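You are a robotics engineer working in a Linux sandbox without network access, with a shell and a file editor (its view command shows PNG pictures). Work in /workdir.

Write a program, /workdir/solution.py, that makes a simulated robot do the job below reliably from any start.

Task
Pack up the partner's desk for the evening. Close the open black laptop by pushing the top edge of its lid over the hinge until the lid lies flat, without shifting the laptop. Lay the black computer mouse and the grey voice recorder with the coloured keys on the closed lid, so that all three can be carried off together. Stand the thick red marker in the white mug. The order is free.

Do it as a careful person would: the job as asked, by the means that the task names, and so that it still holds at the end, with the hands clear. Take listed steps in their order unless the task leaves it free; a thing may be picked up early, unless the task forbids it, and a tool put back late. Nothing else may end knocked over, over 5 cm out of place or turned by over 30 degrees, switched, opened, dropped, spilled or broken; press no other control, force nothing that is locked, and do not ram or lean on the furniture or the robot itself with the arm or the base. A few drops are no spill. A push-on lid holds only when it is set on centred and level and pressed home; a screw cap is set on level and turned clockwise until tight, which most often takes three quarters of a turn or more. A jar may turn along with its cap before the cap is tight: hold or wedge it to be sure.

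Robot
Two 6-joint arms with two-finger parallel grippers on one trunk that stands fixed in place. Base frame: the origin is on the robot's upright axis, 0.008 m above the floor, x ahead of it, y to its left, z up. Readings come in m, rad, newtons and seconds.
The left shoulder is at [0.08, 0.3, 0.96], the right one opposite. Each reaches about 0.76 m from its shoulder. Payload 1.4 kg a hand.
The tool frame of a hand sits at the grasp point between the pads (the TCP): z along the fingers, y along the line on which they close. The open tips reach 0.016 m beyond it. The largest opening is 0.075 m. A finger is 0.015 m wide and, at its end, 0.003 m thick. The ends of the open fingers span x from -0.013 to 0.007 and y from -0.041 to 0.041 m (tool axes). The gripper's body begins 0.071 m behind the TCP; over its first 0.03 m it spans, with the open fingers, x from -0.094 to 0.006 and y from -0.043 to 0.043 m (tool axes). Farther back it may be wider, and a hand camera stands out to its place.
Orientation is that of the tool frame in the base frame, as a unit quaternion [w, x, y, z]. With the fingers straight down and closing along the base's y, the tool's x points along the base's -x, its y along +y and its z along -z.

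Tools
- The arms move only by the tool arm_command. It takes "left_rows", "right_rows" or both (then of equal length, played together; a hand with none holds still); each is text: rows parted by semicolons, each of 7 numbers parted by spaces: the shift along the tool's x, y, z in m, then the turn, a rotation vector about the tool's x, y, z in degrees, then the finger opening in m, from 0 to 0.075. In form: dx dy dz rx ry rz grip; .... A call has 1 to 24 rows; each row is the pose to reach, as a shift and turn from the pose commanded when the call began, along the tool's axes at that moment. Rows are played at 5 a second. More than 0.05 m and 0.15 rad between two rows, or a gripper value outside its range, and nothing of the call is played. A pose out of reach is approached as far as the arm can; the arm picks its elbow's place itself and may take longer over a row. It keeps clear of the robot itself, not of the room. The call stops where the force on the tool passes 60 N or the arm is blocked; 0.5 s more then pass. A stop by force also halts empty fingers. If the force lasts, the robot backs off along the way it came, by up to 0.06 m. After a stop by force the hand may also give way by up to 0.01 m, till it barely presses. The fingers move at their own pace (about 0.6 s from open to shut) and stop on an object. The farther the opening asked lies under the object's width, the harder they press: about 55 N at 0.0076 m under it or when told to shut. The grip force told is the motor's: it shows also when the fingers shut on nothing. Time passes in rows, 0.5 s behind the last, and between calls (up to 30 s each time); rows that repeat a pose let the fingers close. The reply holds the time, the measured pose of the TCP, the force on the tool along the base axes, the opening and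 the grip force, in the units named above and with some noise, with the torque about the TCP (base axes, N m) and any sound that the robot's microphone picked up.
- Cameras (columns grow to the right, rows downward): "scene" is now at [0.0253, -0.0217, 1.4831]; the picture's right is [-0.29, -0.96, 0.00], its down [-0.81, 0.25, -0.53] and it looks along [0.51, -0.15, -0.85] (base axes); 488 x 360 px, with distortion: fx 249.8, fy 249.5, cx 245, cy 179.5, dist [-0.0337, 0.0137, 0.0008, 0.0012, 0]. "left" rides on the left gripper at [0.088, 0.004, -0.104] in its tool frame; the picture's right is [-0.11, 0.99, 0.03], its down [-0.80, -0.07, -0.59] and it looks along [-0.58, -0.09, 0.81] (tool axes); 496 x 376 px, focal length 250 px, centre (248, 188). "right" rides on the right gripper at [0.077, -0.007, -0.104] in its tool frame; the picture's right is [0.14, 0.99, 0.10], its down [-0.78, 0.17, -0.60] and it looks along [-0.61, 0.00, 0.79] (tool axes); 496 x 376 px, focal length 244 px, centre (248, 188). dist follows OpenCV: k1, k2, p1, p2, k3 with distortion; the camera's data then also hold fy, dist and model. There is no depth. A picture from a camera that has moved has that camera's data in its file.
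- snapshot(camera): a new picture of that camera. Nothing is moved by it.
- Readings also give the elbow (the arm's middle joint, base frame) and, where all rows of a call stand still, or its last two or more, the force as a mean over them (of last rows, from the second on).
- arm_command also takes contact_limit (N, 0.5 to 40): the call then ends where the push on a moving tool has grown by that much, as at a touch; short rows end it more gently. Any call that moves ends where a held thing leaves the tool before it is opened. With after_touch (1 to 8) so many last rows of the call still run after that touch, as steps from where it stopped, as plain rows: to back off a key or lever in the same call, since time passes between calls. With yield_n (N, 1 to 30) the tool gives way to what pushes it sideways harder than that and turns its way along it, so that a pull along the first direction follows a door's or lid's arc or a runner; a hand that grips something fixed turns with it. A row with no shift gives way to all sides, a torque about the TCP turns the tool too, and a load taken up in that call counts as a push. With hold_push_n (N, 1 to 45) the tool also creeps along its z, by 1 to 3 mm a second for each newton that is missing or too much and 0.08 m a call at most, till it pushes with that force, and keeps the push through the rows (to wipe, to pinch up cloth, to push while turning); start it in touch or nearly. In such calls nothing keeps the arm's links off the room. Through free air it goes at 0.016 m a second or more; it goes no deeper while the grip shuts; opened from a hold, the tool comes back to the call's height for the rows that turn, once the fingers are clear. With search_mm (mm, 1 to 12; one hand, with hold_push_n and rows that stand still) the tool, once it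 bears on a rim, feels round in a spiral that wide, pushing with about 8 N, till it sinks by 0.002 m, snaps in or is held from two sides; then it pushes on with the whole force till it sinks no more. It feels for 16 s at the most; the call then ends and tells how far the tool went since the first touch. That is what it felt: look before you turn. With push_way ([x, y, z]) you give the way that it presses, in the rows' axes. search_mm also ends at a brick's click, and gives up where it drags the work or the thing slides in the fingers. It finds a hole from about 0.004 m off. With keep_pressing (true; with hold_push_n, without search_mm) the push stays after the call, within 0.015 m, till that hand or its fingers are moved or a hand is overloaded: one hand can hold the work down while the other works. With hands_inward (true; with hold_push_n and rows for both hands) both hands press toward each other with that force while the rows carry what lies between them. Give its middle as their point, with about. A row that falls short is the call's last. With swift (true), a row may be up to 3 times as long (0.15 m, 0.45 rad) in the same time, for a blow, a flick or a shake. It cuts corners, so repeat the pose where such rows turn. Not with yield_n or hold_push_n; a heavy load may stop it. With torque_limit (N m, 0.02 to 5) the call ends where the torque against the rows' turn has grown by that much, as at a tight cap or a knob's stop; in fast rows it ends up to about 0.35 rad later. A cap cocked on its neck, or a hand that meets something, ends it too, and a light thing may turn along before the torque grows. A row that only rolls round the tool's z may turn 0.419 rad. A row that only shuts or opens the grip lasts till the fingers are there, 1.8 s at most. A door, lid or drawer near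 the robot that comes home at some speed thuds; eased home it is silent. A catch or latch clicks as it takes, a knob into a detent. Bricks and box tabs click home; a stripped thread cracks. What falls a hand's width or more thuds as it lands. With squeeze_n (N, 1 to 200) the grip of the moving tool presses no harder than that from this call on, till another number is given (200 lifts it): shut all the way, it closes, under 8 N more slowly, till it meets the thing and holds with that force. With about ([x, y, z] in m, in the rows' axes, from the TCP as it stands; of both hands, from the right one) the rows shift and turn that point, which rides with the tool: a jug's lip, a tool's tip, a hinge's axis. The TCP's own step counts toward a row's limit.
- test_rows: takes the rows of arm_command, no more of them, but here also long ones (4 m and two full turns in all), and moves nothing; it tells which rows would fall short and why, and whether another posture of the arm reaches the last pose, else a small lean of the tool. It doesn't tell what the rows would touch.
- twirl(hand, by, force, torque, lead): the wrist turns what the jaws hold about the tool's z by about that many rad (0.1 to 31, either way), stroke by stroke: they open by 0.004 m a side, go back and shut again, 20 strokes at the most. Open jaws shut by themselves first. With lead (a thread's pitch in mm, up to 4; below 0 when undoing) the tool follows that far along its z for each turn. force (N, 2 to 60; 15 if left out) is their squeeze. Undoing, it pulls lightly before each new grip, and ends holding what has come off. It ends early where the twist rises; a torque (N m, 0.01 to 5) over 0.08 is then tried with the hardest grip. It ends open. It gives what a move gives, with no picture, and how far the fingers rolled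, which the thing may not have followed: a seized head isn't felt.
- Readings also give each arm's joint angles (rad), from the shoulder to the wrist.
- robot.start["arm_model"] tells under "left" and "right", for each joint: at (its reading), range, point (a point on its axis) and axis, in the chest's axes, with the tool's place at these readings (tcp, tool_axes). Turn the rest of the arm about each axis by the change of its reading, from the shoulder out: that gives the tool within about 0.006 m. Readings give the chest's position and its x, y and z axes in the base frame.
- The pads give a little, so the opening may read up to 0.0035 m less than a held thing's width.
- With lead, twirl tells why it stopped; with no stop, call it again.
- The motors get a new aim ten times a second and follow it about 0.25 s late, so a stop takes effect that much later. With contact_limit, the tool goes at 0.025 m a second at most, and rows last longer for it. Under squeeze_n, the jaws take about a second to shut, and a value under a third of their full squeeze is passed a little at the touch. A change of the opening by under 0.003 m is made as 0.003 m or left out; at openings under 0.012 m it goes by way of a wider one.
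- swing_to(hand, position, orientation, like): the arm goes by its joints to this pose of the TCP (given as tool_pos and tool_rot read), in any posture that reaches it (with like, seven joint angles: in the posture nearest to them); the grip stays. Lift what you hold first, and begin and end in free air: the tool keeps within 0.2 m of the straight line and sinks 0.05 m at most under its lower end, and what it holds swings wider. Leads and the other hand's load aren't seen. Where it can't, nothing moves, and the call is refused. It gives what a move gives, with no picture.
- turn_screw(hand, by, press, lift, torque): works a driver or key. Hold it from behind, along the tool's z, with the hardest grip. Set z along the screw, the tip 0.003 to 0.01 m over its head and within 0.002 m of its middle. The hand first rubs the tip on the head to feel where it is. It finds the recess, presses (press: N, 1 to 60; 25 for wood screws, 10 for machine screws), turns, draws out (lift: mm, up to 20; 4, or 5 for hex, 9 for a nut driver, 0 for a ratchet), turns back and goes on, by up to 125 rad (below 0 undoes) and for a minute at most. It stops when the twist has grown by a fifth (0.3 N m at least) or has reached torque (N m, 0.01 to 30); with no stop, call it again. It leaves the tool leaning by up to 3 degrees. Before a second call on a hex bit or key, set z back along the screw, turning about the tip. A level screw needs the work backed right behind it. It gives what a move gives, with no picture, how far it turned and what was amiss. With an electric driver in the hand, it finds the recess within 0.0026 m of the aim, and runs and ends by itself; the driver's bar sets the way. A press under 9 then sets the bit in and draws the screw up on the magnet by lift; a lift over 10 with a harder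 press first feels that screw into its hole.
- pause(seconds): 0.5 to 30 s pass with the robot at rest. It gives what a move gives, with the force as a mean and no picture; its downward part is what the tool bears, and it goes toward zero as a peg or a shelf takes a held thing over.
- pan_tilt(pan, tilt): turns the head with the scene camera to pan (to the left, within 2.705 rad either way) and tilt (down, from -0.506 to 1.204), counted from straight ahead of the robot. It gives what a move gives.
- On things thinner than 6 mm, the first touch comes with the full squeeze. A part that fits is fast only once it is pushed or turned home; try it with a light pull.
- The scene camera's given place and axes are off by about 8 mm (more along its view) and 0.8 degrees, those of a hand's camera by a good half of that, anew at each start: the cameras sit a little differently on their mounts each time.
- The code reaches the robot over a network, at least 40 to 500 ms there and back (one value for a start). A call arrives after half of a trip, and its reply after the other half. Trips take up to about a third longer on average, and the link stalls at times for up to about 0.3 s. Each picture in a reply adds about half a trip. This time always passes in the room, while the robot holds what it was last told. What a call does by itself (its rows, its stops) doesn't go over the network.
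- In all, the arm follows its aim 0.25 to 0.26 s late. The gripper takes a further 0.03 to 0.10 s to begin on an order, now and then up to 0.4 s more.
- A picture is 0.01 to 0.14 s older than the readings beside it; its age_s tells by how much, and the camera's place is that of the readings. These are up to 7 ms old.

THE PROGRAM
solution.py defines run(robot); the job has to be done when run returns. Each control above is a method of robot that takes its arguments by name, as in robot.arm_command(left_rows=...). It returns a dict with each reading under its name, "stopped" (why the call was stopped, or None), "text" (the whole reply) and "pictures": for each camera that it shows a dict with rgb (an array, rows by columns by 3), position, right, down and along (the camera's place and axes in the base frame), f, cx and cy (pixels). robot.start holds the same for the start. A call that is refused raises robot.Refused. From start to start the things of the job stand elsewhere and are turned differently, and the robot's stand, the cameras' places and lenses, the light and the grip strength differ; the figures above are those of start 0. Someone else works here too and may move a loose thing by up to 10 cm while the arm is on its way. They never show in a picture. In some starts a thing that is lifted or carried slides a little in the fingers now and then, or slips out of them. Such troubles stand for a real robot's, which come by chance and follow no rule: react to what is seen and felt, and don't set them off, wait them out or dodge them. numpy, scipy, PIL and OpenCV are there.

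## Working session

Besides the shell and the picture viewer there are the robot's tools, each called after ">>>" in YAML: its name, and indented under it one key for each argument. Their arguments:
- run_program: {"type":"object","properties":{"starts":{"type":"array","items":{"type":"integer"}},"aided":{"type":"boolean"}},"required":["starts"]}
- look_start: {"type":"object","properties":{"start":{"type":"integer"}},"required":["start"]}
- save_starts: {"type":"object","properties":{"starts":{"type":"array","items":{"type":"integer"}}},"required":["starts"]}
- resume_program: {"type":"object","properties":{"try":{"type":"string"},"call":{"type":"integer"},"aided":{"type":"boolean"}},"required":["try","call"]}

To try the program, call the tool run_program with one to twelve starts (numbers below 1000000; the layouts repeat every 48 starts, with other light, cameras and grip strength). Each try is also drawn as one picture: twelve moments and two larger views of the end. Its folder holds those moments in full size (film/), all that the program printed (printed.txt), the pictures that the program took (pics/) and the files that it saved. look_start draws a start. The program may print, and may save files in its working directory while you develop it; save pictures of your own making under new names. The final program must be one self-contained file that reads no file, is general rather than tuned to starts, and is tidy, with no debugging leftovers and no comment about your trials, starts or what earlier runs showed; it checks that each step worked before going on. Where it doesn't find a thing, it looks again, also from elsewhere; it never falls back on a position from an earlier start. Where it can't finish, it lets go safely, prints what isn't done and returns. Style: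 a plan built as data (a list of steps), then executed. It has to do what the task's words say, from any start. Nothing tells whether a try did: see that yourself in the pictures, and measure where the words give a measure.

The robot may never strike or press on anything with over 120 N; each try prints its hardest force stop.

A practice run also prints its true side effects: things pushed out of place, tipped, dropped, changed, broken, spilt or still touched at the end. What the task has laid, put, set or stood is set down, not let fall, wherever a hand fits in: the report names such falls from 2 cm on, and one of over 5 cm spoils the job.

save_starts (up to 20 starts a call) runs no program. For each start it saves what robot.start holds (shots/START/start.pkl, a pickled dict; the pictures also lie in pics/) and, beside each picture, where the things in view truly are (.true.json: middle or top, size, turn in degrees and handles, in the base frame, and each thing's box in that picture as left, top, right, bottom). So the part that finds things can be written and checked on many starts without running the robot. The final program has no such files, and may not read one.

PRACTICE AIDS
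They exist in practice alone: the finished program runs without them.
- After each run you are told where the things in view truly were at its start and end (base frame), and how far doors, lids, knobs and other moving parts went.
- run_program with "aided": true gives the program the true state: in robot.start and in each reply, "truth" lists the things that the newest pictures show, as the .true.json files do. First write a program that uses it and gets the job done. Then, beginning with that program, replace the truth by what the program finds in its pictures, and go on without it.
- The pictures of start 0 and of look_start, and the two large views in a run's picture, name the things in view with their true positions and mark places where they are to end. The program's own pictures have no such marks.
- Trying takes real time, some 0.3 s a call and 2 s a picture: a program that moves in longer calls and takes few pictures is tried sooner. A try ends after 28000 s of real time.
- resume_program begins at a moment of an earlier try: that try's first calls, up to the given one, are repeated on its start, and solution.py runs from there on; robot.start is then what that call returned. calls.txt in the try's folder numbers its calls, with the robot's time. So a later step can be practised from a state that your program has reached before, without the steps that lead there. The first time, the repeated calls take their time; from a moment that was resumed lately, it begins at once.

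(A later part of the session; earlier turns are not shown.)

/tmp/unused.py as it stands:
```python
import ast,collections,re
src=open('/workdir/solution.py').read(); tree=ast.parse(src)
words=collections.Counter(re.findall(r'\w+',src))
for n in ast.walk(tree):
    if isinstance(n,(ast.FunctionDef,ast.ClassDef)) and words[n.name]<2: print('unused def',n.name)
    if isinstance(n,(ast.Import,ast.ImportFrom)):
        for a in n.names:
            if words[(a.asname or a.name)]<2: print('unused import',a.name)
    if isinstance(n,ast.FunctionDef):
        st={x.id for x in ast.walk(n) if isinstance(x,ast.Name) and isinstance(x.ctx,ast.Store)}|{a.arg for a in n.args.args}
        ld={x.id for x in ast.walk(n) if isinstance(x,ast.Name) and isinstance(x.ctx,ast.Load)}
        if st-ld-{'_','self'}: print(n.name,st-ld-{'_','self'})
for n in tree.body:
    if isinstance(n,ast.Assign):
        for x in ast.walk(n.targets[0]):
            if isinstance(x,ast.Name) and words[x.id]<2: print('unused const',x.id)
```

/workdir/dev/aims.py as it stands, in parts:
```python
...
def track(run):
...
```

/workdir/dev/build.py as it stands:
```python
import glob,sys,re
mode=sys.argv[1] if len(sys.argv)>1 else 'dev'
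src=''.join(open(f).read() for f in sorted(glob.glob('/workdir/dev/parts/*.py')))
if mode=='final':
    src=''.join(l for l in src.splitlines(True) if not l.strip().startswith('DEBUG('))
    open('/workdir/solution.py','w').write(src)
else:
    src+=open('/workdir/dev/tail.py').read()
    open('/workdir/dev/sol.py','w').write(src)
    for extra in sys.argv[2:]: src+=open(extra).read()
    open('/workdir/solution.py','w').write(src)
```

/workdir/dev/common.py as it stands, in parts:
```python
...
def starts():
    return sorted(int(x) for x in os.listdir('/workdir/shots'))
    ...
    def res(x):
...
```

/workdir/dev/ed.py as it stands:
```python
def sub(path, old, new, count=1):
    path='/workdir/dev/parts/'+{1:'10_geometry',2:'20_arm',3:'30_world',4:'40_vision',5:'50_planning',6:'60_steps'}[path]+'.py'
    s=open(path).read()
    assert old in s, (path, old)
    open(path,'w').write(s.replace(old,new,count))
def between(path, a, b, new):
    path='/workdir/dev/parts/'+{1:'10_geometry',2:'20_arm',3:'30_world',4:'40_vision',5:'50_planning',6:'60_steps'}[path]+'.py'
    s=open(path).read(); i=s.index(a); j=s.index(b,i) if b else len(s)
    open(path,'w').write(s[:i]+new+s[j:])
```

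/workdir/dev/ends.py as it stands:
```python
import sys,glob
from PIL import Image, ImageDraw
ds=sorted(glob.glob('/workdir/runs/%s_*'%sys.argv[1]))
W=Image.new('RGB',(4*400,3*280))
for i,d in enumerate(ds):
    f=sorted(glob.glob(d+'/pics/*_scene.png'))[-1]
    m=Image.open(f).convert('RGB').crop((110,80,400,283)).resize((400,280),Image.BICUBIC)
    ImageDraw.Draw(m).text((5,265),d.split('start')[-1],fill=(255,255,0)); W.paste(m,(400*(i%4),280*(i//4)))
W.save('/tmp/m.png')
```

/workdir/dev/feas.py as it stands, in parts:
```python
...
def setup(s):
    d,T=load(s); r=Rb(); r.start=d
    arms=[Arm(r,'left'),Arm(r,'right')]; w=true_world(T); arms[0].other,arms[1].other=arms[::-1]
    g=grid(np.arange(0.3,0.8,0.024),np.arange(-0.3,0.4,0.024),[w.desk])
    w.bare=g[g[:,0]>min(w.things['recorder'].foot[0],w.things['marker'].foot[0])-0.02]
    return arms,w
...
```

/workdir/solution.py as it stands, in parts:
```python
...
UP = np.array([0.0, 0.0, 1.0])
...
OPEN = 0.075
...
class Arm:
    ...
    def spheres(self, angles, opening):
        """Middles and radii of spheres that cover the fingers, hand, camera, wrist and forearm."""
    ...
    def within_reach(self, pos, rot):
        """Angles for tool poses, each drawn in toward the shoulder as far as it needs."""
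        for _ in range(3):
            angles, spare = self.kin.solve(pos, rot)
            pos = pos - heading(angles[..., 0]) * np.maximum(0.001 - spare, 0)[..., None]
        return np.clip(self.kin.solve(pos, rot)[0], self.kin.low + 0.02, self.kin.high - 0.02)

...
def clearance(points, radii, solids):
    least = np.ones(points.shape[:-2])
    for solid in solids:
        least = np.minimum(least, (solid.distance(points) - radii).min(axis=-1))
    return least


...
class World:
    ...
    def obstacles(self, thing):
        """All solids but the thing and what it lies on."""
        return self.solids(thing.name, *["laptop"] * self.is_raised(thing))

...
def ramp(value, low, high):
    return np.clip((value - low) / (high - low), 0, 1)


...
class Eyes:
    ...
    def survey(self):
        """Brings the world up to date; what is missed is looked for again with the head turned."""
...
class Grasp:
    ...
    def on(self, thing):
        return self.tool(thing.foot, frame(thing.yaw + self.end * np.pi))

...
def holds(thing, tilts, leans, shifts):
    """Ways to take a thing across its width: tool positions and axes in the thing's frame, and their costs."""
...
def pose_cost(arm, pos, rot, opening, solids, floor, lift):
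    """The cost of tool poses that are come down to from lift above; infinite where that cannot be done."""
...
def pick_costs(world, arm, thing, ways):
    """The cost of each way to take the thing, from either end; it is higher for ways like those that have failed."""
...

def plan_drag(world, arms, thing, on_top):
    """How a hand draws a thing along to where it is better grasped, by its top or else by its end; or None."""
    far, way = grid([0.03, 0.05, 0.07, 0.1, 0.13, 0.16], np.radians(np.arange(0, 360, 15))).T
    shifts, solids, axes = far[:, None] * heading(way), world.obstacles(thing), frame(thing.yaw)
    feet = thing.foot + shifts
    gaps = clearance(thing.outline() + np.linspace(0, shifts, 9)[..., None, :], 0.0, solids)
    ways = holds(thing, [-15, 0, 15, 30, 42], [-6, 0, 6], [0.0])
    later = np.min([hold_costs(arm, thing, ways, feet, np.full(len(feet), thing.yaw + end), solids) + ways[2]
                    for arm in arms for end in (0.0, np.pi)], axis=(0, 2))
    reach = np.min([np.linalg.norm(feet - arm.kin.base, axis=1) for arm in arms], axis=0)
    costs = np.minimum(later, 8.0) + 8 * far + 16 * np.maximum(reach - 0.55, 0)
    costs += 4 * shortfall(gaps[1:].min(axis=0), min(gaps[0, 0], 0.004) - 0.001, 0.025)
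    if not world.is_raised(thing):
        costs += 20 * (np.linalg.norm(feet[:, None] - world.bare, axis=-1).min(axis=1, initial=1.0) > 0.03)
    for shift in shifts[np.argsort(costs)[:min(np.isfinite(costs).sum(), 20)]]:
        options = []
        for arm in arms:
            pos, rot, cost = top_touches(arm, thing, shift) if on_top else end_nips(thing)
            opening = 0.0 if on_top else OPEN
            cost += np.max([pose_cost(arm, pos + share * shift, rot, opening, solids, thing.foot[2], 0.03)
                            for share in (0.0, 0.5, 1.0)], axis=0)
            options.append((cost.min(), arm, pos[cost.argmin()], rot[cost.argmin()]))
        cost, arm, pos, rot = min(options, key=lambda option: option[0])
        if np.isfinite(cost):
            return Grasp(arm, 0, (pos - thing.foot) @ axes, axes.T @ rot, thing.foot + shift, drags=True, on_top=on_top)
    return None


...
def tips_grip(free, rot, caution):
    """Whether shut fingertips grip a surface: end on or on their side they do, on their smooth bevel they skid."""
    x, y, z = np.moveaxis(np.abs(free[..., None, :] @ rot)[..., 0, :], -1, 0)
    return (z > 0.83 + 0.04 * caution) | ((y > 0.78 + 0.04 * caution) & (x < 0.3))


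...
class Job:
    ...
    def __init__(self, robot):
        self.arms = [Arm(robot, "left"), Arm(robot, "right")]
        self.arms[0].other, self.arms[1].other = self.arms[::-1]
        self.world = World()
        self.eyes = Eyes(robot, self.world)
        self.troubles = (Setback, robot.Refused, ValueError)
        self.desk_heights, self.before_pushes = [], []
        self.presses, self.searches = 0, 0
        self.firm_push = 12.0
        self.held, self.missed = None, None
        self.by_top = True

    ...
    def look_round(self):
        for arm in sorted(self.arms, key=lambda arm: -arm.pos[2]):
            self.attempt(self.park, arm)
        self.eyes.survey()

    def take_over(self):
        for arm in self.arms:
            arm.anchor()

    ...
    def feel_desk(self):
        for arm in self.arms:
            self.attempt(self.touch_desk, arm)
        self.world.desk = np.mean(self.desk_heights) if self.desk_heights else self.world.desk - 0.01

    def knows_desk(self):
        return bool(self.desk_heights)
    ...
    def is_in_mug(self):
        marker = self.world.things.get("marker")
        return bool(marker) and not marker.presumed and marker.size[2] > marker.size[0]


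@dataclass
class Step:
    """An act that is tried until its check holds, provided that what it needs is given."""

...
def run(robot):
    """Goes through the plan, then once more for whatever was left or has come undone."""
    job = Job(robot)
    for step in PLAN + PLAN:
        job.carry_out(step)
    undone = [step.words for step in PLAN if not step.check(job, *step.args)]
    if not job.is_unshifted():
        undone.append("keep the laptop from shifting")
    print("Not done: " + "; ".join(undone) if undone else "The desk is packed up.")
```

View /tmp/m.png

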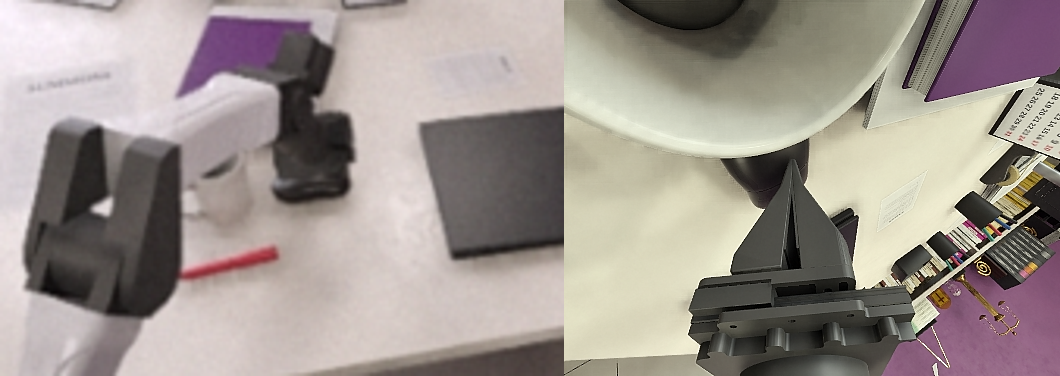

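```bash
cd /workdir/dev; python3 - <<'E'
from ed import *
sub(5,'''def plan_drag(world, arms, thing, on_top):''','''def snag_cost(arm, track, rot, solids):
    """A cost for what the shut hand would catch on if its fingertips slid off a thing and ran along the track."""
    return 8 * ramp(clearance(*arm.spheres(arm.within_reach(track, rot), 0.0), solids).min(axis=0), 0.02, -0.02)


def plan_drag(world, arms, thing, on_top):''')
sub(5,'''            opening = 0.0 if on_top else OPEN
            cost += np.max([pose_cost(arm, pos + share * shift, rot, opening, solids, thing.foot[2], 0.03)
                            for share in (0.0, 0.5, 1.0)], axis=0)
''','''            track, opening = np.linspace(pos, pos + shift, 5), 0.0 if on_top else OPEN
            cost += np.max([pose_cost(arm, spot, rot, opening, solids, thing.foot[2], 0.03) for spot in track], axis=0)
            able = np.isfinite(cost)
            if on_top and able.any():
                cost[able] += snag_cost(arm, track[:, able] - thing.size * UP, rot[able], solids)
''')
sub(6,'''        self.desk_heights, self.before_pushes = [], []
''','''        self.desk_heights, self.before_pushes, self.mug_places = [], [], []
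''')
sub(6,'''        self.eyes.survey()

''','''        self.eyes.survey()
        if "mug" not in self.world.unseen:
            self.mug_places.append(self.world.things["mug"].foot)

''')
sub(6,'''        self.world.desk = np.mean(self.desk_heights) if self.desk_heights else self.world.desk - 0.01
''','''        self.world.desk = np.mean(self.desk_heights) if self.desk_heights else self.world.desk - 0.01
        self.mug_places.clear()
''')
sub(6,'''marker.size[2] > marker.size[0]

''','''marker.size[2] > marker.size[0]

    def mug_has_moved(self):
        return bool(self.mug_places) and np.linalg.norm(self.mug_places[-1] - self.mug_places[0]) > 0.05

''')
sub(6,'''else "The desk is packed up.")''','''else "The desk is packed up.")
    if job.mug_has_moved():
        print("The mug is more than 5 cm from where it first stood.")''')
E
python3 build.py dev; cp final_065.py ../solution.py; cat > feas_drag.py <<'E'
from feas import *
from multiprocessing import Pool
new=sol.snag_cost
def one(s):
    sol.DEBUG=lambda *a: None
    arms,w=setup(s); w.laptop.angle=0; res=[]
    for n in('recorder','mouse'):
        t=w.things[n]
        best=min(pick_costs(w,a,t,holds(t,np.arange(-30,50,7.5),[-12,-6,0,6,12],[0.0])).min() for a in arms)
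        if best>4:
            res.append(n[:3])
            for f in (lambda *a:0.0,new):
                sol.snag_cost=f; g=plan_drag(w,arms,t,True)
                if not g: res.append(None); continue
                pos,rot=g.on(t); tr=np.linspace(pos,pos+g.foot-t.foot,5)-t.size*UP
                res.append('%s%d%s'%(g.arm.side[0],1000*clearance(*g.arm.spheres(g.arm.within_reach(tr,rot),0.0),w.obstacles(t)).min(),'' if tips_grip(UP,rot,1) else '!'))
        del w.things[n]
    return s,res
if __name__=='__main__':
    print('; '.join('%d %s'%(s,' '.join(map(str,r))) for s,r in Pool(4).map(one,starts()) if r))
E
OMP_NUM_THREADS=1 python3 feas_drag.py; echo $((660434%48))
```

```text
0 mou r31 r31; 2 mou l-10 l30; 5 mou r43 r43; 6 mou l10 r37; 10 mou l5 l22; 12 mou l25 l25; 14 mou l17 l20; 15 mou l-2 l33; 16 mou l20 l20; 18 mou l35 l35; 19 mou r6 r38; 25 mou l28 l28; 26 mou l13 r21; 28 mou l10 r24; 29 mou l13 r37; 30 mou l-4 l26; 33 mou l21 l21; 34 mou l24 l24; 48 mou r31 r31; 50 mou l-5 l33; 53 mou r45 r45; 54 mou l9 r39; 58 mou l6 l22; 60 mou l29 l29; 62 mou l17 l25; 63 mou l-2 l32; 64 mou l20 l20; 66 mou l35 l35; 67 mou r5 r32
2
```

```bash
cd /workdir/dev; python3 build.py final; cd ..; awk 'length>120' solution.py; python3 /tmp/unused.py; grep -i -e debug -e truth solution.py; python3 -c "import solution"; rm -rf __pycache__; cp solution.py dev/final_069.py; cp -r dev/parts dev/parts_bak_069; python3 -c "
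import random,glob
used={int(d.split('start')[-1]) for d in glob.glob('runs/*')}
s=[48*random.randrange(500,20000)+l for l in (2,6,10,14,15,19,26,28,29,30,2,15)]
print(s,set(s)&used)"
```

```text
unused def run
[694466, 772182, 824842, 704894, 400335, 536131, 284042, 897292, 642413, 271422, 215234, 903615] set()
```

>>> run_program:
  starts: [694466,772182,824842,704894,400335,536131,284042,897292,642413,271422,215234,903615]

```text
start 694466: the program ran to its end; ended at 790 s after 596 calls; force stops 0; side effects: none; picture: runs/069_start694466/film.png
truly, at the start (base frame, m): partner laptop lid middle [0.515, -0.251, 0.894], turned to 104.7 degrees (shut 0.0, open 105.0); computer mouse middle [0.642, 0.13, 0.775], turned -171.0 degrees; partner laptop middle [0.664, -0.223, 0.764], turned 101.0 degrees; voice recorder middle [0.464, 0.117, 0.767], turned 85.0 degrees; marker middle [0.509, 0.232, 0.765], turned -73.0 degrees; mug middle [0.605, 0.26, 0.804], turned 138.0 degrees; voice recorder record key middle [0.468, 0.117, 0.78], slid to -0.0 (shut 0.0, open 0.002); voice recorder stop key middle [0.49, 0.115, 0.78], slid to -0.0 (shut 0.0, open 0.002); voice recorder play key middle [0.512, 0.113, 0.78], slid to -0.0 (shut 0.0, open 0.002)
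truly, at the end (base frame, m): partner laptop lid middle [0.695, -0.253, 0.778], turned to -0.0 degrees (shut 0.0, open 105.0); computer mouse middle [0.69, -0.291, 0.8], turned 109.0 degrees; partner laptop middle [0.694, -0.254, 0.764], turned 106.0 degrees; voice recorder middle [0.668, -0.164, 0.792], turned 112.0 degrees; marker middle [0.635, 0.257, 0.826], turned 52.0 degrees; mug middle [0.612, 0.264, 0.804], turned 139.0 degrees
truly, parts that move: partner laptop lid turns from 0 (shut) to 105 (open) degrees: 104.7 at the start, -0 to 104.7 on the way, -0 at the end; voice recorder record key slides from 0 (shut) to 2 (open) mm: -0 at the start, -0 to -0 on the way, -0 at the end; voice recorder stop key slides from 0 (shut) to 2 (open) mm: -0 at the start, -0 to -0 on the way, -0 at the end; voice recorder play key slides from 0 (shut) to 2 (open) mm: -0 at the start, -0 to -0 on the way, -0 at the end; partner laptop print key slides from 0 (shut) to 2 (open) mm: -0 at the start, -0 to -0 on the way, -0 at the end
Setback: the fingers slipped off the lid
Setback: the fingers slipped off the lid
Setback: the fingers slipped off the lid
Not done: keep the laptop from shifting

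start 772182: the program ran to its end; ended at 397 s after 295 calls; force stops 0; side effects: none; picture: runs/069_start772182/film.png
truly, at the start (base frame, m): partner laptop lid middle [0.564, -0.341, 0.893], turned to 105.0 degrees (shut 0.0, open 105.0); computer mouse middle [0.634, 0.069, 0.773], turned 165.0 degrees; partner laptop middle [0.54, -0.19, 0.762], turned -171.0 degrees; voice recorder middle [0.468, 0.071, 0.766], turned 104.0 degrees; marker middle [0.492, 0.277, 0.764], turned 90.0 degrees; mug middle [0.656, 0.206, 0.802], turned 92.0 degrees; voice recorder record key middle [0.472, 0.071, 0.779], slid to -0.0 (shut 0.0, open 0.002); voice recorder stop key middle [0.493, 0.077, 0.779], slid to -0.0 (shut 0.0, open 0.002); voice recorder play key middle [0.514, 0.082, 0.779], slid to -0.0 (shut 0.0, open 0.002); partner laptop power key middle [0.408, -0.309, 0.769], slid to -0.0 (shut 0.0, open 0.002); partner laptop print key middle [0.399, -0.256, 0.769], slid to -0.0 (shut 0.0, open 0.002); mobile phone middle [0.538, -0.817, 0.759], turned -86.0 degrees; summons sheet middle [0.791, 0.449, 0.755], its own corners [[0.631, 0.535, 0.756], [0.657, 0.327, 0.756], [0.951, 0.363, 0.756], [0.926, 0.571, 0.755]], 100% lying open
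truly, at the end (base frame, m): partner laptop lid middle [0.54, -0.189, 0.776], turned to -0.0 degrees (shut 0.0, open 105.0); computer mouse middle [0.431, -0.206, 0.798], turned -171.0 degrees; partner laptop middle [0.54, -0.19, 0.762], turned -171.0 degrees; voice recorder middle [0.58, -0.186, 0.79], turned 142.0 degrees; marker middle [0.667, 0.194, 0.825], turned 47.0 degrees; mug middle [0.66, 0.205, 0.802], turned 93.0 degrees
truly, parts that move: partner laptop lid turns from 0 (shut) to 105 (open) degrees: 105 at the start, -0 to 105 on the way, -0 at the end; voice recorder record key slides from 0 (shut) to 2 (open) mm: -0 at the start, -0 to -0 on the way, -0 at the end; voice recorder stop key slides from 0 (shut) to 2 (open) mm: -0 at the start, -0 to -0 on the way, -0 at the end; voice recorder play key slides from 0 (shut) to 2 (open) mm: -0 at the start, -0 to -0 on the way, -0 at the end; partner laptop power key slides from 0 (shut) to 2 (open) mm: -0 at the start, -0 to -0 on the way, -0 at the end; partner laptop print key slides from 0 (shut) to 2 (open) mm: -0 at the start, -0 to -0 on the way, -0 at the end
Setback: the mouse is no longer where it was seen
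Setback: stopped in row 1 (right hand): the held thing left the tool; the commanded pose is now the measured one
The desk is packed up.

start 824842: the program ran to its end; ended at 368 s after 303 calls; force stops 0; side effects: none; picture: runs/069_start824842/film.png
truly, at the start (base frame, m): partner laptop lid middle [0.553, -0.28, 0.882], turned to 105.0 degrees (shut 0.0, open 105.0); computer mouse middle [0.609, 0.191, 0.764], turned 176.0 degrees; partner laptop middle [0.504, -0.135, 0.751], turned -161.0 degrees; voice recorder middle [0.436, 0.139, 0.755], turned 134.0 degrees; marker middle [0.397, 0.294, 0.753], turned 103.0 degrees; mug middle [0.493, 0.313, 0.791], turned 107.0 degrees; voice recorder play key middle [0.471, 0.172, 0.768], slid to -0.0 (shut 0.0, open 0.002); voice recorder stop key middle [0.455, 0.157, 0.768], slid to -0.0 (shut 0.0, open 0.002); voice recorder record key middle [0.439, 0.142, 0.768], slid to -0.0 (shut 0.0, open 0.002); partner laptop power key middle [0.394, -0.275, 0.758], slid to -0.0 (shut 0.0, open 0.002); partner laptop print key middle [0.377, -0.224, 0.758], slid to -0.0 (shut 0.0, open 0.002); mobile phone middle [0.619, -0.724, 0.748], turned -78.0 degrees; court diary middle [0.81, 0.307, 0.784], turned -73.0 degrees; summons sheet middle [0.698, 0.564, 0.744], its own corners [[0.527, 0.628, 0.745], [0.581, 0.425, 0.745], [0.868, 0.501, 0.745], [0.815, 0.704, 0.744]], 100% lying open
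truly, at the end (base frame, m): partner laptop lid middle [0.504, -0.134, 0.765], turned to -0.0 degrees (shut 0.0, open 105.0); computer mouse middle [0.432, -0.131, 0.788], turned 25.0 degrees; partner laptop middle [0.504, -0.135, 0.751], turned -161.0 degrees; voice recorder middle [0.556, -0.114, 0.779], turned 46.0 degrees; marker middle [0.507, 0.286, 0.814], turned -74.0 degrees; mug middle [0.499, 0.313, 0.791], turned 108.0 degrees
truly, parts that move: partner laptop lid turns from 0 (shut) to 105 (open) degrees: 105 at the start, -0 to 105 on the way, -0 at the end; voice recorder play key slides from 0 (shut) to 2 (open) mm: -0 at the start, -0 to -0 on the way, -0 at the end; voice recorder stop key slides from 0 (shut) to 2 (open) mm: -0 at the start, -0 to -0 on the way, -0 at the end; voice recorder record key slides from 0 (shut) to 2 (open) mm: -0 at the start, -0 to -0 on the way, -0 at the end; partner laptop power key slides from 0 (shut) to 2 (open) mm: -0 at the start, -0 to -0 on the way, -0 at the end; partner laptop print key slides from 0 (shut) to 2 (open) mm: -0 at the start, -0 to -0 on the way, -0 at the end
The desk is packed up.

start 704894: the program ran to its end; ended at 334 s after 268 calls; force stops 0; side effects: none; picture: runs/069_start704894/film.png
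truly, at the start (base frame, m): partner laptop lid middle [0.556, -0.285, 0.895], turned to 105.0 degrees (shut 0.0, open 105.0); computer mouse middle [0.603, 0.098, 0.775], turned 167.0 degrees; partner laptop middle [0.568, -0.133, 0.765], turned 175.0 degrees; voice recorder middle [0.498, 0.094, 0.768], turned -6.0 degrees; marker middle [0.495, 0.25, 0.766], turned 87.0 degrees; mug middle [0.626, 0.25, 0.805], turned -166.0 degrees; voice recorder record key middle [0.498, 0.09, 0.781], slid to -0.0 (shut 0.0, open 0.002); partner laptop print key middle [0.416, -0.164, 0.772], slid to -0.0 (shut 0.0, open 0.002); voice recorder stop key middle [0.496, 0.068, 0.781], slid to -0.0 (shut 0.0, open 0.002); voice recorder play key middle [0.494, 0.046, 0.781], slid to -0.0 (shut 0.0, open 0.002); summons sheet middle [0.786, 0.444, 0.758], its own corners [[0.625, 0.529, 0.758], [0.652, 0.321, 0.758], [0.947, 0.359, 0.758], [0.92, 0.568, 0.758]], 100% lying open
truly, at the end (base frame, m): partner laptop lid middle [0.568, -0.132, 0.779], turned to -0.0 degrees (shut 0.0, open 105.0); computer mouse middle [0.65, -0.136, 0.8], turned 144.0 degrees; partner laptop middle [0.568, -0.133, 0.765], turned 175.0 degrees; voice recorder middle [0.496, -0.127, 0.793], turned 23.0 degrees; marker middle [0.635, 0.251, 0.834], turned 20.0 degrees; mug middle [0.633, 0.248, 0.805], turned -166.0 degrees
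truly, parts that move: partner laptop lid turns from 0 (shut) to 105 (open) degrees: 105 at the start, -0 to 105 on the way, -0 at the end; voice recorder record key slides from 0 (shut) to 2 (open) mm: -0 at the start, -0 to -0 on the way, -0 at the end; partner laptop print key slides from 0 (shut) to 2 (open) mm: -0 at the start, -0 to -0 on the way, -0 at the end; voice recorder stop key slides from 0 (shut) to 2 (open) mm: -0 at the start, -0 to -0 on the way, -0 at the end; voice recorder play key slides from 0 (shut) to 2 (open) mm: -0 at the start, -0 to -0 on the way, -0 at the end
The desk is packed up.

start 400335: the program ran to its end; ended at 469 s after 394 calls; force stops 0; side effects: none; picture: runs/069_start400335/film.png
truly, at the start (base frame, m): partner laptop lid middle [0.519, -0.221, 0.892], turned to 101.0 degrees (shut 0.0, open 105.0); computer mouse middle [0.679, 0.148, 0.771], turned -156.0 degrees; partner laptop middle [0.656, -0.173, 0.76], turned 109.0 degrees; voice recorder middle [0.589, 0.135, 0.763], turned -8.0 degrees; marker middle [0.519, 0.171, 0.761], turned -86.0 degrees; mug middle [0.644, 0.323, 0.8], turned 28.0 degrees; partner laptop power key middle [0.515, -0.064, 0.767], slid to -0.0 (shut 0.0, open 0.002); voice recorder play key middle [0.583, 0.087, 0.776], slid to -0.0 (shut 0.0, open 0.002); partner laptop print key middle [0.566, -0.047, 0.767], slid to -0.0 (shut 0.0, open 0.002)
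truly, at the end (base frame, m): partner laptop lid middle [0.657, -0.173, 0.774], turned to -0.0 degrees (shut 0.0, open 105.0); computer mouse middle [0.568, -0.113, 0.796], turned -160.0 degrees; partner laptop middle [0.656, -0.173, 0.76], turned 109.0 degrees; voice recorder middle [0.669, -0.22, 0.788], turned -70.0 degrees; marker middle [0.634, 0.325, 0.823], turned 78.0 degrees; mug middle [0.65, 0.323, 0.8], turned 29.0 degrees
truly, parts that move: partner laptop lid turns from 0 (shut) to 105 (open) degrees: 101 at the start, -0 to 101 on the way, -0 at the end; partner laptop power key slides from 0 (shut) to 2 (open) mm: -0 at the start, -0 to -0 on the way, -0 at the end; voice recorder play key slides from 0 (shut) to 2 (open) mm: -0 at the start, -0 to -0 on the way, -0 at the end; partner laptop print key slides from 0 (shut) to 2 (open) mm: -0 at the start, -0 to -0 on the way, -0 at the end; voice recorder record key slides from 0 (shut) to 2 (open) mm: -0 at the start, -0 to -0 on the way, -0 at the end; voice recorder stop key slides from 0 (shut) to 2 (open) mm: -0 at the start, -0 to -0 on the way, -0 at the end
Setback: the fingers slipped off the lid
The desk is packed up.

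start 536131: the program ran to its end; ended at 705 s after 484 calls; force stops 0; side effects: none; picture: runs/069_start536131/film.png
truly, at the start (base frame, m): partner laptop lid middle [0.498, -0.405, 0.887], turned to 103.9 degrees (shut 0.0, open 105.0); computer mouse middle [0.757, -0.02, 0.768], turned -4.0 degrees; partner laptop middle [0.642, -0.361, 0.756], turned 107.0 degrees; voice recorder middle [0.564, -0.034, 0.759], turned 70.0 degrees; marker middle [0.539, 0.241, 0.757], turned 68.0 degrees; mug middle [0.647, 0.152, 0.796], turned -17.0 degrees; voice recorder record key middle [0.567, -0.035, 0.772], slid to -0.0 (shut 0.0, open 0.002); voice recorder stop key middle [0.588, -0.043, 0.772], slid to -0.0 (shut 0.0, open 0.002); voice recorder play key middle [0.609, -0.05, 0.772], slid to -0.0 (shut 0.0, open 0.002)
truly, at the end (base frame, m): partner laptop lid middle [0.643, -0.36, 0.77], turned to -0.0 degrees (shut 0.0, open 105.0); computer mouse middle [0.604, -0.255, 0.793], turned -78.0 degrees; partner laptop middle [0.642, -0.36, 0.756], turned 107.0 degrees; voice recorder middle [0.665, -0.429, 0.784], turned 90.0 degrees; marker middle [0.638, 0.147, 0.818], turned 123.0 degrees; mug middle [0.651, 0.151, 0.796], turned -18.0 degrees
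truly, parts that move: partner laptop lid turns from 0 (shut) to 105 (open) degrees: 103.9 at the start, -0 to 104 on the way, -0 at the end; voice recorder record key slides from 0 (shut) to 2 (open) mm: -0 at the start, -0 to -0 on the way, -0 at the end; voice recorder stop key slides from 0 (shut) to 2 (open) mm: -0 at the start, -0 to -0 on the way, -0 at the end; voice recorder play key slides from 0 (shut) to 2 (open) mm: -0 at the start, -0 to -0 on the way, -0 at the end; partner laptop print key slides from 0 (shut) to 2 (open) mm: -0 at the start, -0 to -0 on the way, -0 at the end
The desk is packed up.

start 284042: the program ran to its end; ended at 494 s after 348 calls; force stops 0; side effects: none; picture: runs/069_start284042/film.png
truly, at the start (base frame, m): partner laptop lid middle [0.643, -0.196, 0.88], turned to 103.4 degrees (shut 0.0, open 105.0); computer mouse middle [0.645, 0.114, 0.762], turned -12.0 degrees; partner laptop middle [0.495, -0.173, 0.749], turned -99.0 degrees; voice recorder middle [0.469, 0.096, 0.752], turned 69.0 degrees; marker middle [0.472, 0.242, 0.75], turned -69.0 degrees; mug middle [0.581, 0.28, 0.789], turned -100.0 degrees; partner laptop print key middle [0.515, -0.328, 0.756], slid to -0.0 (shut 0.0, open 0.002); partner laptop power key middle [0.568, -0.336, 0.756], slid to -0.0 (shut 0.0, open 0.002); voice recorder record key middle [0.473, 0.095, 0.765], slid to -0.0 (shut 0.0, open 0.002); voice recorder stop key middle [0.494, 0.087, 0.765], slid to -0.0 (shut 0.0, open 0.002); voice recorder play key middle [0.514, 0.079, 0.765], slid to -0.0 (shut 0.0, open 0.002)
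truly, at the end (base frame, m): partner laptop lid middle [0.494, -0.173, 0.763], turned to -0.0 degrees (shut 0.0, open 105.0); computer mouse middle [0.486, -0.194, 0.786], turned 49.0 degrees; partner laptop middle [0.495, -0.173, 0.749], turned -99.0 degrees; voice recorder middle [0.511, -0.098, 0.777], turned 52.0 degrees; marker middle [0.6, 0.299, 0.811], turned 15.0 degrees; mug middle [0.587, 0.279, 0.789], turned -101.0 degrees
truly, parts that move: partner laptop lid turns from 0 (shut) to 105 (open) degrees: 103.4 at the start, -0 to 103.4 on the way, -0 at the end; partner laptop print key slides from 0 (shut) to 2 (open) mm: -0 at the start, -0 to -0 on the way, -0 at the end; partner laptop power key slides from 0 (shut) to 2 (open) mm: -0 at the start, -0 to -0 on the way, -0 at the end; voice recorder record key slides from 0 (shut) to 2 (open) mm: -0 at the start, -0 to -0 on the way, -0 at the end; voice recorder stop key slides from 0 (shut) to 2 (open) mm: -0 at the start, -0 to -0 on the way, -0 at the end; voice recorder play key slides from 0 (shut) to 2 (open) mm: -0 at the start, -0 to -0 on the way, -0 at the end
The desk is packed up.

start 897292: the program ran to its end; ended at 342 s after 248 calls; force stops 0; side effects: none; picture: runs/069_start897292/film.png
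truly, at the start (base frame, m): partner laptop lid middle [0.548, -0.263, 0.895], turned to 104.2 degrees (shut 0.0, open 105.0); computer mouse middle [0.628, 0.088, 0.777], turned 145.0 degrees; partner laptop middle [0.563, -0.113, 0.764], turned 174.0 degrees; voice recorder middle [0.414, 0.163, 0.768], turned -131.0 degrees; marker middle [0.507, 0.332, 0.766], turned -37.0 degrees; mug middle [0.654, 0.229, 0.804], turned 84.0 degrees; voice recorder play key middle [0.377, 0.194, 0.781], slid to -0.0 (shut 0.0, open 0.002); voice recorder stop key middle [0.394, 0.18, 0.781], slid to -0.0 (shut 0.0, open 0.002); voice recorder record key middle [0.411, 0.165, 0.781], slid to -0.0 (shut 0.0, open 0.002); partner laptop print key middle [0.41, -0.141, 0.771], slid to -0.0 (shut 0.0, open 0.002); summons sheet middle [0.79, 0.438, 0.757], its own corners [[0.629, 0.523, 0.758], [0.656, 0.315, 0.758], [0.95, 0.353, 0.757], [0.923, 0.562, 0.757]], 100% lying open
truly, at the end (base frame, m): partner laptop lid middle [0.563, -0.112, 0.778], turned to -0.0 degrees (shut 0.0, open 105.0); computer mouse middle [0.578, -0.116, 0.801], turned 172.0 degrees; partner laptop middle [0.563, -0.113, 0.764], turned 174.0 degrees; voice recorder middle [0.474, -0.099, 0.792], turned 176.0 degrees; marker middle [0.669, 0.208, 0.827], turned -13.0 degrees; mug middle [0.661, 0.227, 0.804], turned 84.0 degrees
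truly, parts that move: partner laptop lid turns from 0 (shut) to 105 (open) degrees: 104.2 at the start, -0 to 104.3 on the way, -0 at the end; voice recorder play key slides from 0 (shut) to 2 (open) mm: -0 at the start, -0 to -0 on the way, -0 at the end; voice recorder stop key slides from 0 (shut) to 2 (open) mm: -0 at the start, -0 to -0 on the way, -0 at the end; voice recorder record key slides from 0 (shut) to 2 (open) mm: -0 at the start, -0 to -0 on the way, -0 at the end; partner laptop print key slides from 0 (shut) to 2 (open) mm: -0 at the start, -0 to -0 on the way, -0 at the end; partner laptop power key slides from 0 (shut) to 2 (open) mm: -0 at the start, -0 to -0 on the way, -0 at the end
The desk is packed up.

start 642413: the program ran to its end; ended at 384 s after 292 calls; force stops 0; side effects: none; picture: runs/069_start642413/film.png
truly, at the start (base frame, m): partner laptop lid middle [0.518, -0.396, 0.892], turned to 105.0 degrees (shut 0.0, open 105.0); computer mouse middle [0.611, 0.072, 0.774], turned 163.0 degrees; partner laptop middle [0.518, -0.243, 0.762], turned -180.0 degrees; voice recorder middle [0.461, 0.123, 0.766], turned 169.0 degrees; marker middle [0.481, 0.337, 0.764], turned -116.0 degrees; mug middle [0.622, 0.19, 0.802], turned 23.0 degrees; voice recorder play key middle [0.47, 0.17, 0.779], slid to -0.0 (shut 0.0, open 0.002); voice recorder stop key middle [0.466, 0.149, 0.779], slid to -0.0 (shut 0.0, open 0.002); voice recorder record key middle [0.462, 0.127, 0.779], slid to -0.0 (shut 0.0, open 0.002); partner laptop power key middle [0.369, -0.34, 0.769], slid to -0.0 (shut 0.0, open 0.002); partner laptop print key middle [0.369, -0.286, 0.769], slid to -0.0 (shut 0.0, open 0.002); mobile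 phone middle [0.453, -0.837, 0.76], turned -92.0 degrees
truly, at the end (base frame, m): partner laptop lid middle [0.518, -0.242, 0.776], turned to -0.0 degrees (shut 0.0, open 105.0); computer mouse middle [0.533, -0.239, 0.799], turned -179.0 degrees; partner laptop middle [0.518, -0.243, 0.762], turned -180.0 degrees; voice recorder middle [0.415, -0.239, 0.79], turned -176.0 degrees; marker middle [0.605, 0.186, 0.831], turned -8.0 degrees; mug middle [0.629, 0.188, 0.802], turned 23.0 degrees; voice recorder record key middle [0.415, -0.235, 0.803], slid to -0.0 (shut 0.0, open 0.002); voice recorder stop key middle [0.413, -0.213, 0.803], slid to -0.0 (shut 0.0, open 0.002); voice recorder play key middle [0.411, -0.191, 0.803], slid to -0.0 (shut 0.0, open 0.002)
truly, parts that move: partner laptop lid turns from 0 (shut) to 105 (open) degrees: 105 at the start, -0 to 105 on the way, -0 at the end; voice recorder play key slides from 0 (shut) to 2 (open) mm: -0 at the start, -0 to -0 on the way, -0 at the end; voice recorder stop key slides from 0 (shut) to 2 (open) mm: -0 at the start, -0 to -0 on the way, -0 at the end; voice recorder record key slides from 0 (shut) to 2 (open) mm: -0 at the start, -0 to -0 on the way, -0 at the end; partner laptop power key slides from 0 (shut) to 2 (open) mm: -0 at the start, -0 to -0 on the way, -0 at the end; partner laptop print key slides from 0 (shut) to 2 (open) mm: -0 at the start, -0 to -0 on the way, -0 at the end
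The desk is packed up.

start 271422: the program ran to its end; ended at 352 s after 328 calls; force stops 0; side effects: none; picture: runs/069_start271422/film.png
truly, at the start (base frame, m): partner laptop lid middle [0.611, -0.257, 0.885], turned to 105.0 degrees (shut 0.0, open 105.0); computer mouse middle [0.676, 0.112, 0.766], turned -158.0 degrees; partner laptop middle [0.588, -0.106, 0.755], turned -171.0 degrees; voice recorder middle [0.549, 0.114, 0.758], turned -160.0 degrees; marker middle [0.531, 0.259, 0.756], turned 30.0 degrees; mug middle [0.536, 0.365, 0.795], turned 77.0 degrees; partner laptop power key middle [0.455, -0.224, 0.761], slid to -0.0 (shut 0.0, open 0.002); partner laptop print key middle [0.447, -0.172, 0.761], slid to -0.0 (shut 0.0, open 0.002); summons sheet middle [0.771, 0.486, 0.747], its own corners [[0.605, 0.56, 0.748], [0.646, 0.354, 0.748], [0.937, 0.411, 0.748], [0.897, 0.617, 0.747]], 100% lying open
truly, at the end (base frame, m): partner laptop lid middle [0.587, -0.105, 0.769], turned to -0.0 degrees (shut 0.0, open 105.0); computer mouse middle [0.617, -0.086, 0.79], turned -144.0 degrees; partner laptop middle [0.588, -0.106, 0.755], turned -171.0 degrees; voice recorder middle [0.518, -0.12, 0.783], turned -144.0 degrees; marker middle [0.533, 0.33, 0.817], turned 89.0 degrees; mug middle [0.535, 0.357, 0.795], turned 78.0 degrees
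truly, parts that move: partner laptop lid turns from 0 (shut) to 105 (open) degrees: 105 at the start, -0 to 105 on the way, -0 at the end; partner laptop power key slides from 0 (shut) to 2 (open) mm: -0 at the start, -0 to -0 on the way, -0 at the end; partner laptop print key slides from 0 (shut) to 2 (open) mm: -0 at the start, -0 to -0 on the way, -0 at the end; voice recorder play key slides from 0 (shut) to 2 (open) mm: -0 at the start, -0 to -0 on the way, -0 at the end; voice recorder stop key slides from 0 (shut) to 2 (open) mm: -0 at the start, -0 to -0 on the way, -0 at the end; voice recorder record key slides from 0 (shut) to 2 (open) mm: -0 at the start, -0 to -0 on the way, -0 at the end
The desk is packed up.

start 215234: the program ran to its end; ended at 387 s after 320 calls; force stops 0; side effects: none; picture: runs/069_start215234/film.png
truly, at the start (base frame, m): partner laptop lid middle [0.515, -0.251, 0.894], turned to 104.7 degrees (shut 0.0, open 105.0); computer mouse middle [0.642, 0.13, 0.775], turned -171.0 degrees; partner laptop middle [0.664, -0.223, 0.764], turned 101.0 degrees; voice recorder middle [0.464, 0.117, 0.767], turned 85.0 degrees; marker middle [0.509, 0.232, 0.765], turned -73.0 degrees; mug middle [0.605, 0.26, 0.804], turned 138.0 degrees; voice recorder record key middle [0.468, 0.117, 0.78], slid to -0.0 (shut 0.0, open 0.002); voice recorder stop key middle [0.49, 0.115, 0.78], slid to -0.0 (shut 0.0, open 0.002); voice recorder play key middle [0.512, 0.113, 0.78], slid to -0.0 (shut 0.0, open 0.002); partner laptop power key middle [0.542, -0.094, 0.771], slid to -0.0 (shut 0.0, open 0.002); partner laptop print key middle [0.594, -0.084, 0.771], slid to -0.0 (shut 0.0, open 0.002)
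truly, at the end (base frame, m): partner laptop lid middle [0.665, -0.223, 0.778], turned to -0.0 degrees (shut 0.0, open 105.0); computer mouse middle [0.662, -0.29, 0.8], turned 105.0 degrees; partner laptop middle [0.664, -0.223, 0.764], turned 101.0 degrees; voice recorder middle [0.655, -0.14, 0.792], turned 101.0 degrees; marker middle [0.632, 0.255, 0.826], turned 54.0 degrees; mug middle [0.614, 0.258, 0.804], turned 139.0 degrees
truly, parts that move: partner laptop lid turns from 0 (shut) to 105 (open) degrees: 104.7 at the start, 0 to 104.7 on the way, -0 at the end; voice recorder record key slides from 0 (shut) to 2 (open) mm: -0 at the start, -0 to -0 on the way, -0 at the end; voice recorder stop key slides from 0 (shut) to 2 (open) mm: -0 at the start, -0 to -0 on the way, -0 at the end; voice recorder play key slides from 0 (shut) to 2 (open) mm: -0 at the start, -0 to -0 on the way, -0 at the end; partner laptop power key slides from 0 (shut) to 2 (open) mm: -0 at the start, -0 to -0 on the way, -0 at the end; partner laptop print key slides from 0 (shut) to 2 (open) mm: -0 at the start, -0 to -0 on the way, -0 at the end
The desk is packed up.

start 903615: the program ran to its end; ended at 648 s after 425 calls; force stops 0; side effects: none; picture: runs/069_start903615/film.png
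truly, at the start (base frame, m): partner laptop lid middle [0.519, -0.221, 0.892], turned to 101.0 degrees (shut 0.0, open 105.0); computer mouse middle [0.679, 0.148, 0.771], turned -156.0 degrees; partner laptop middle [0.656, -0.173, 0.76], turned 109.0 degrees; voice recorder middle [0.589, 0.135, 0.763], turned -8.0 degrees; marker middle [0.519, 0.171, 0.761], turned -86.0 degrees; mug middle [0.644, 0.323, 0.8], turned 28.0 degrees; voice recorder record key middle [0.589, 0.131, 0.776], slid to -0.0 (shut 0.0, open 0.002); partner laptop power key middle [0.515, -0.064, 0.767], slid to -0.0 (shut 0.0, open 0.002); voice recorder stop key middle [0.586, 0.109, 0.776], slid to -0.0 (shut 0.0, open 0.002); voice recorder play key middle [0.583, 0.087, 0.776], slid to -0.0 (shut 0.0, open 0.002); partner laptop print key middle [0.566, -0.047, 0.767], slid to -0.0 (shut 0.0, open 0.002)
truly, at the end (base frame, m): partner laptop lid middle [0.657, -0.173, 0.774], turned to -0.0 degrees (shut 0.0, open 105.0); computer mouse middle [0.613, -0.11, 0.796], turned -70.0 degrees; partner laptop middle [0.656, -0.173, 0.76], turned 109.0 degrees; voice recorder middle [0.68, -0.219, 0.788], turned 108.0 degrees; marker middle [0.619, 0.315, 0.828], turned -33.0 degrees; mug middle [0.649, 0.325, 0.8], turned 28.0 degrees
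truly, parts that move: partner laptop lid turns from 0 (shut) to 105 (open) degrees: 101 at the start, -0 to 101 on the way, -0 at the end; voice recorder record key slides from 0 (shut) to 2 (open) mm: -0 at the start, -0 to -0 on the way, -0 at the end; partner laptop power key slides from 0 (shut) to 2 (open) mm: -0 at the start, -0 to -0 on the way, -0 at the end; voice recorder stop key slides from 0 (shut) to 2 (open) mm: -0 at the start, -0 to -0 on the way, -0 at the end; voice recorder play key slides from 0 (shut) to 2 (open) mm: -0 at the start, -0 to -0 on the way, -0 at the end; partner laptop print key slides from 0 (shut) to 2 (open) mm: -0 at the start, -0 to -0 on the way, -0 at the end
Setback: stopped in row 3 (left hand): the held thing left the tool; the commanded pose is now the measured one
The desk is packed up.
```

```bash
cd /workdir; python3 dev/ends.py 069; cmp solution.py dev/final_069.py && echo unchanged
```

```text
unchanged
```

View /tmp/m.png

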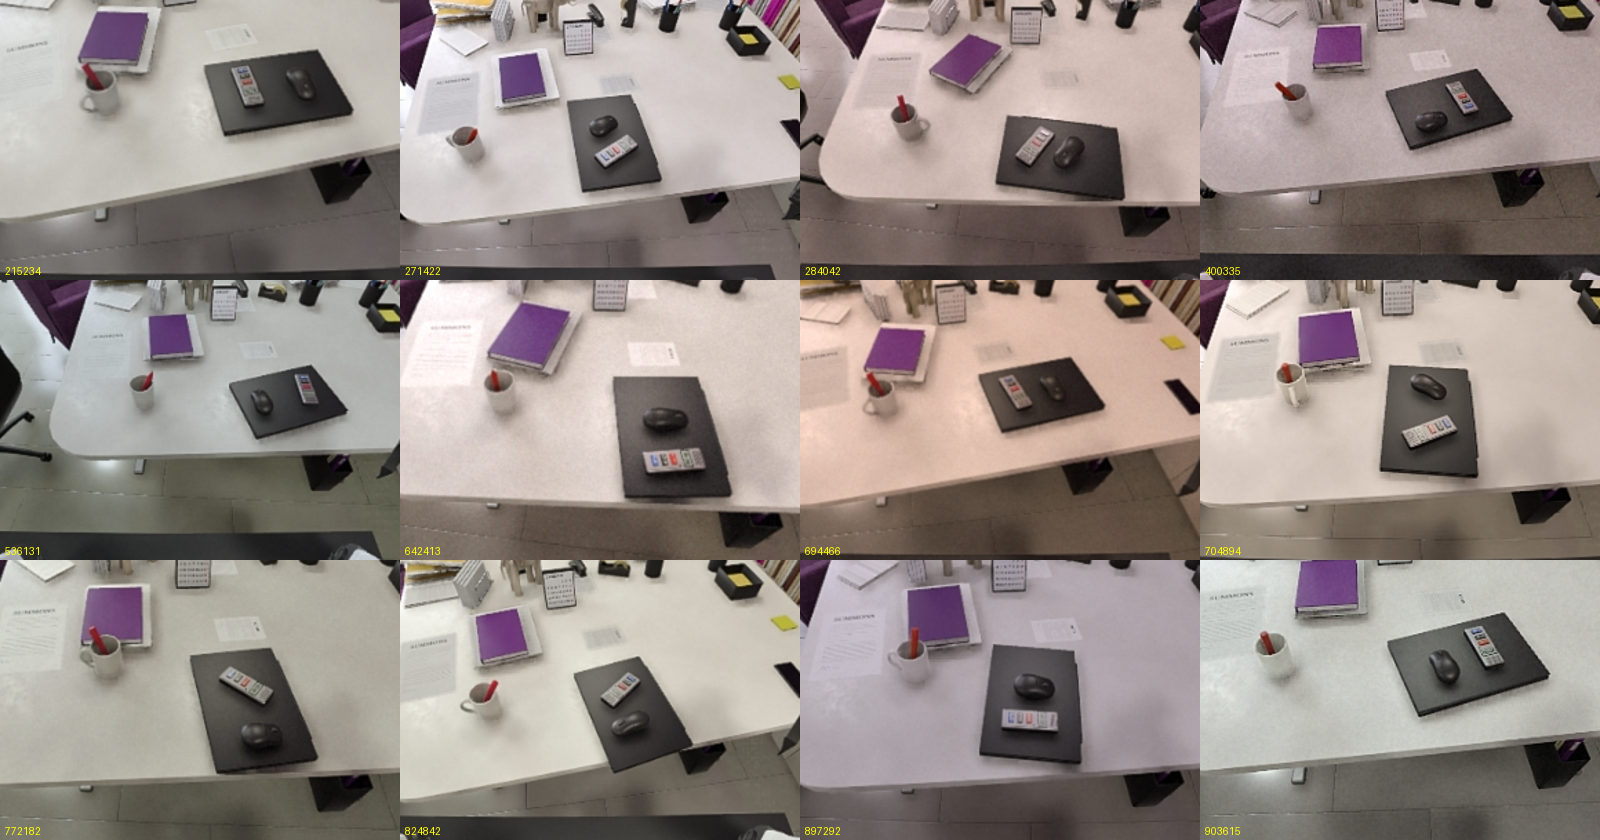

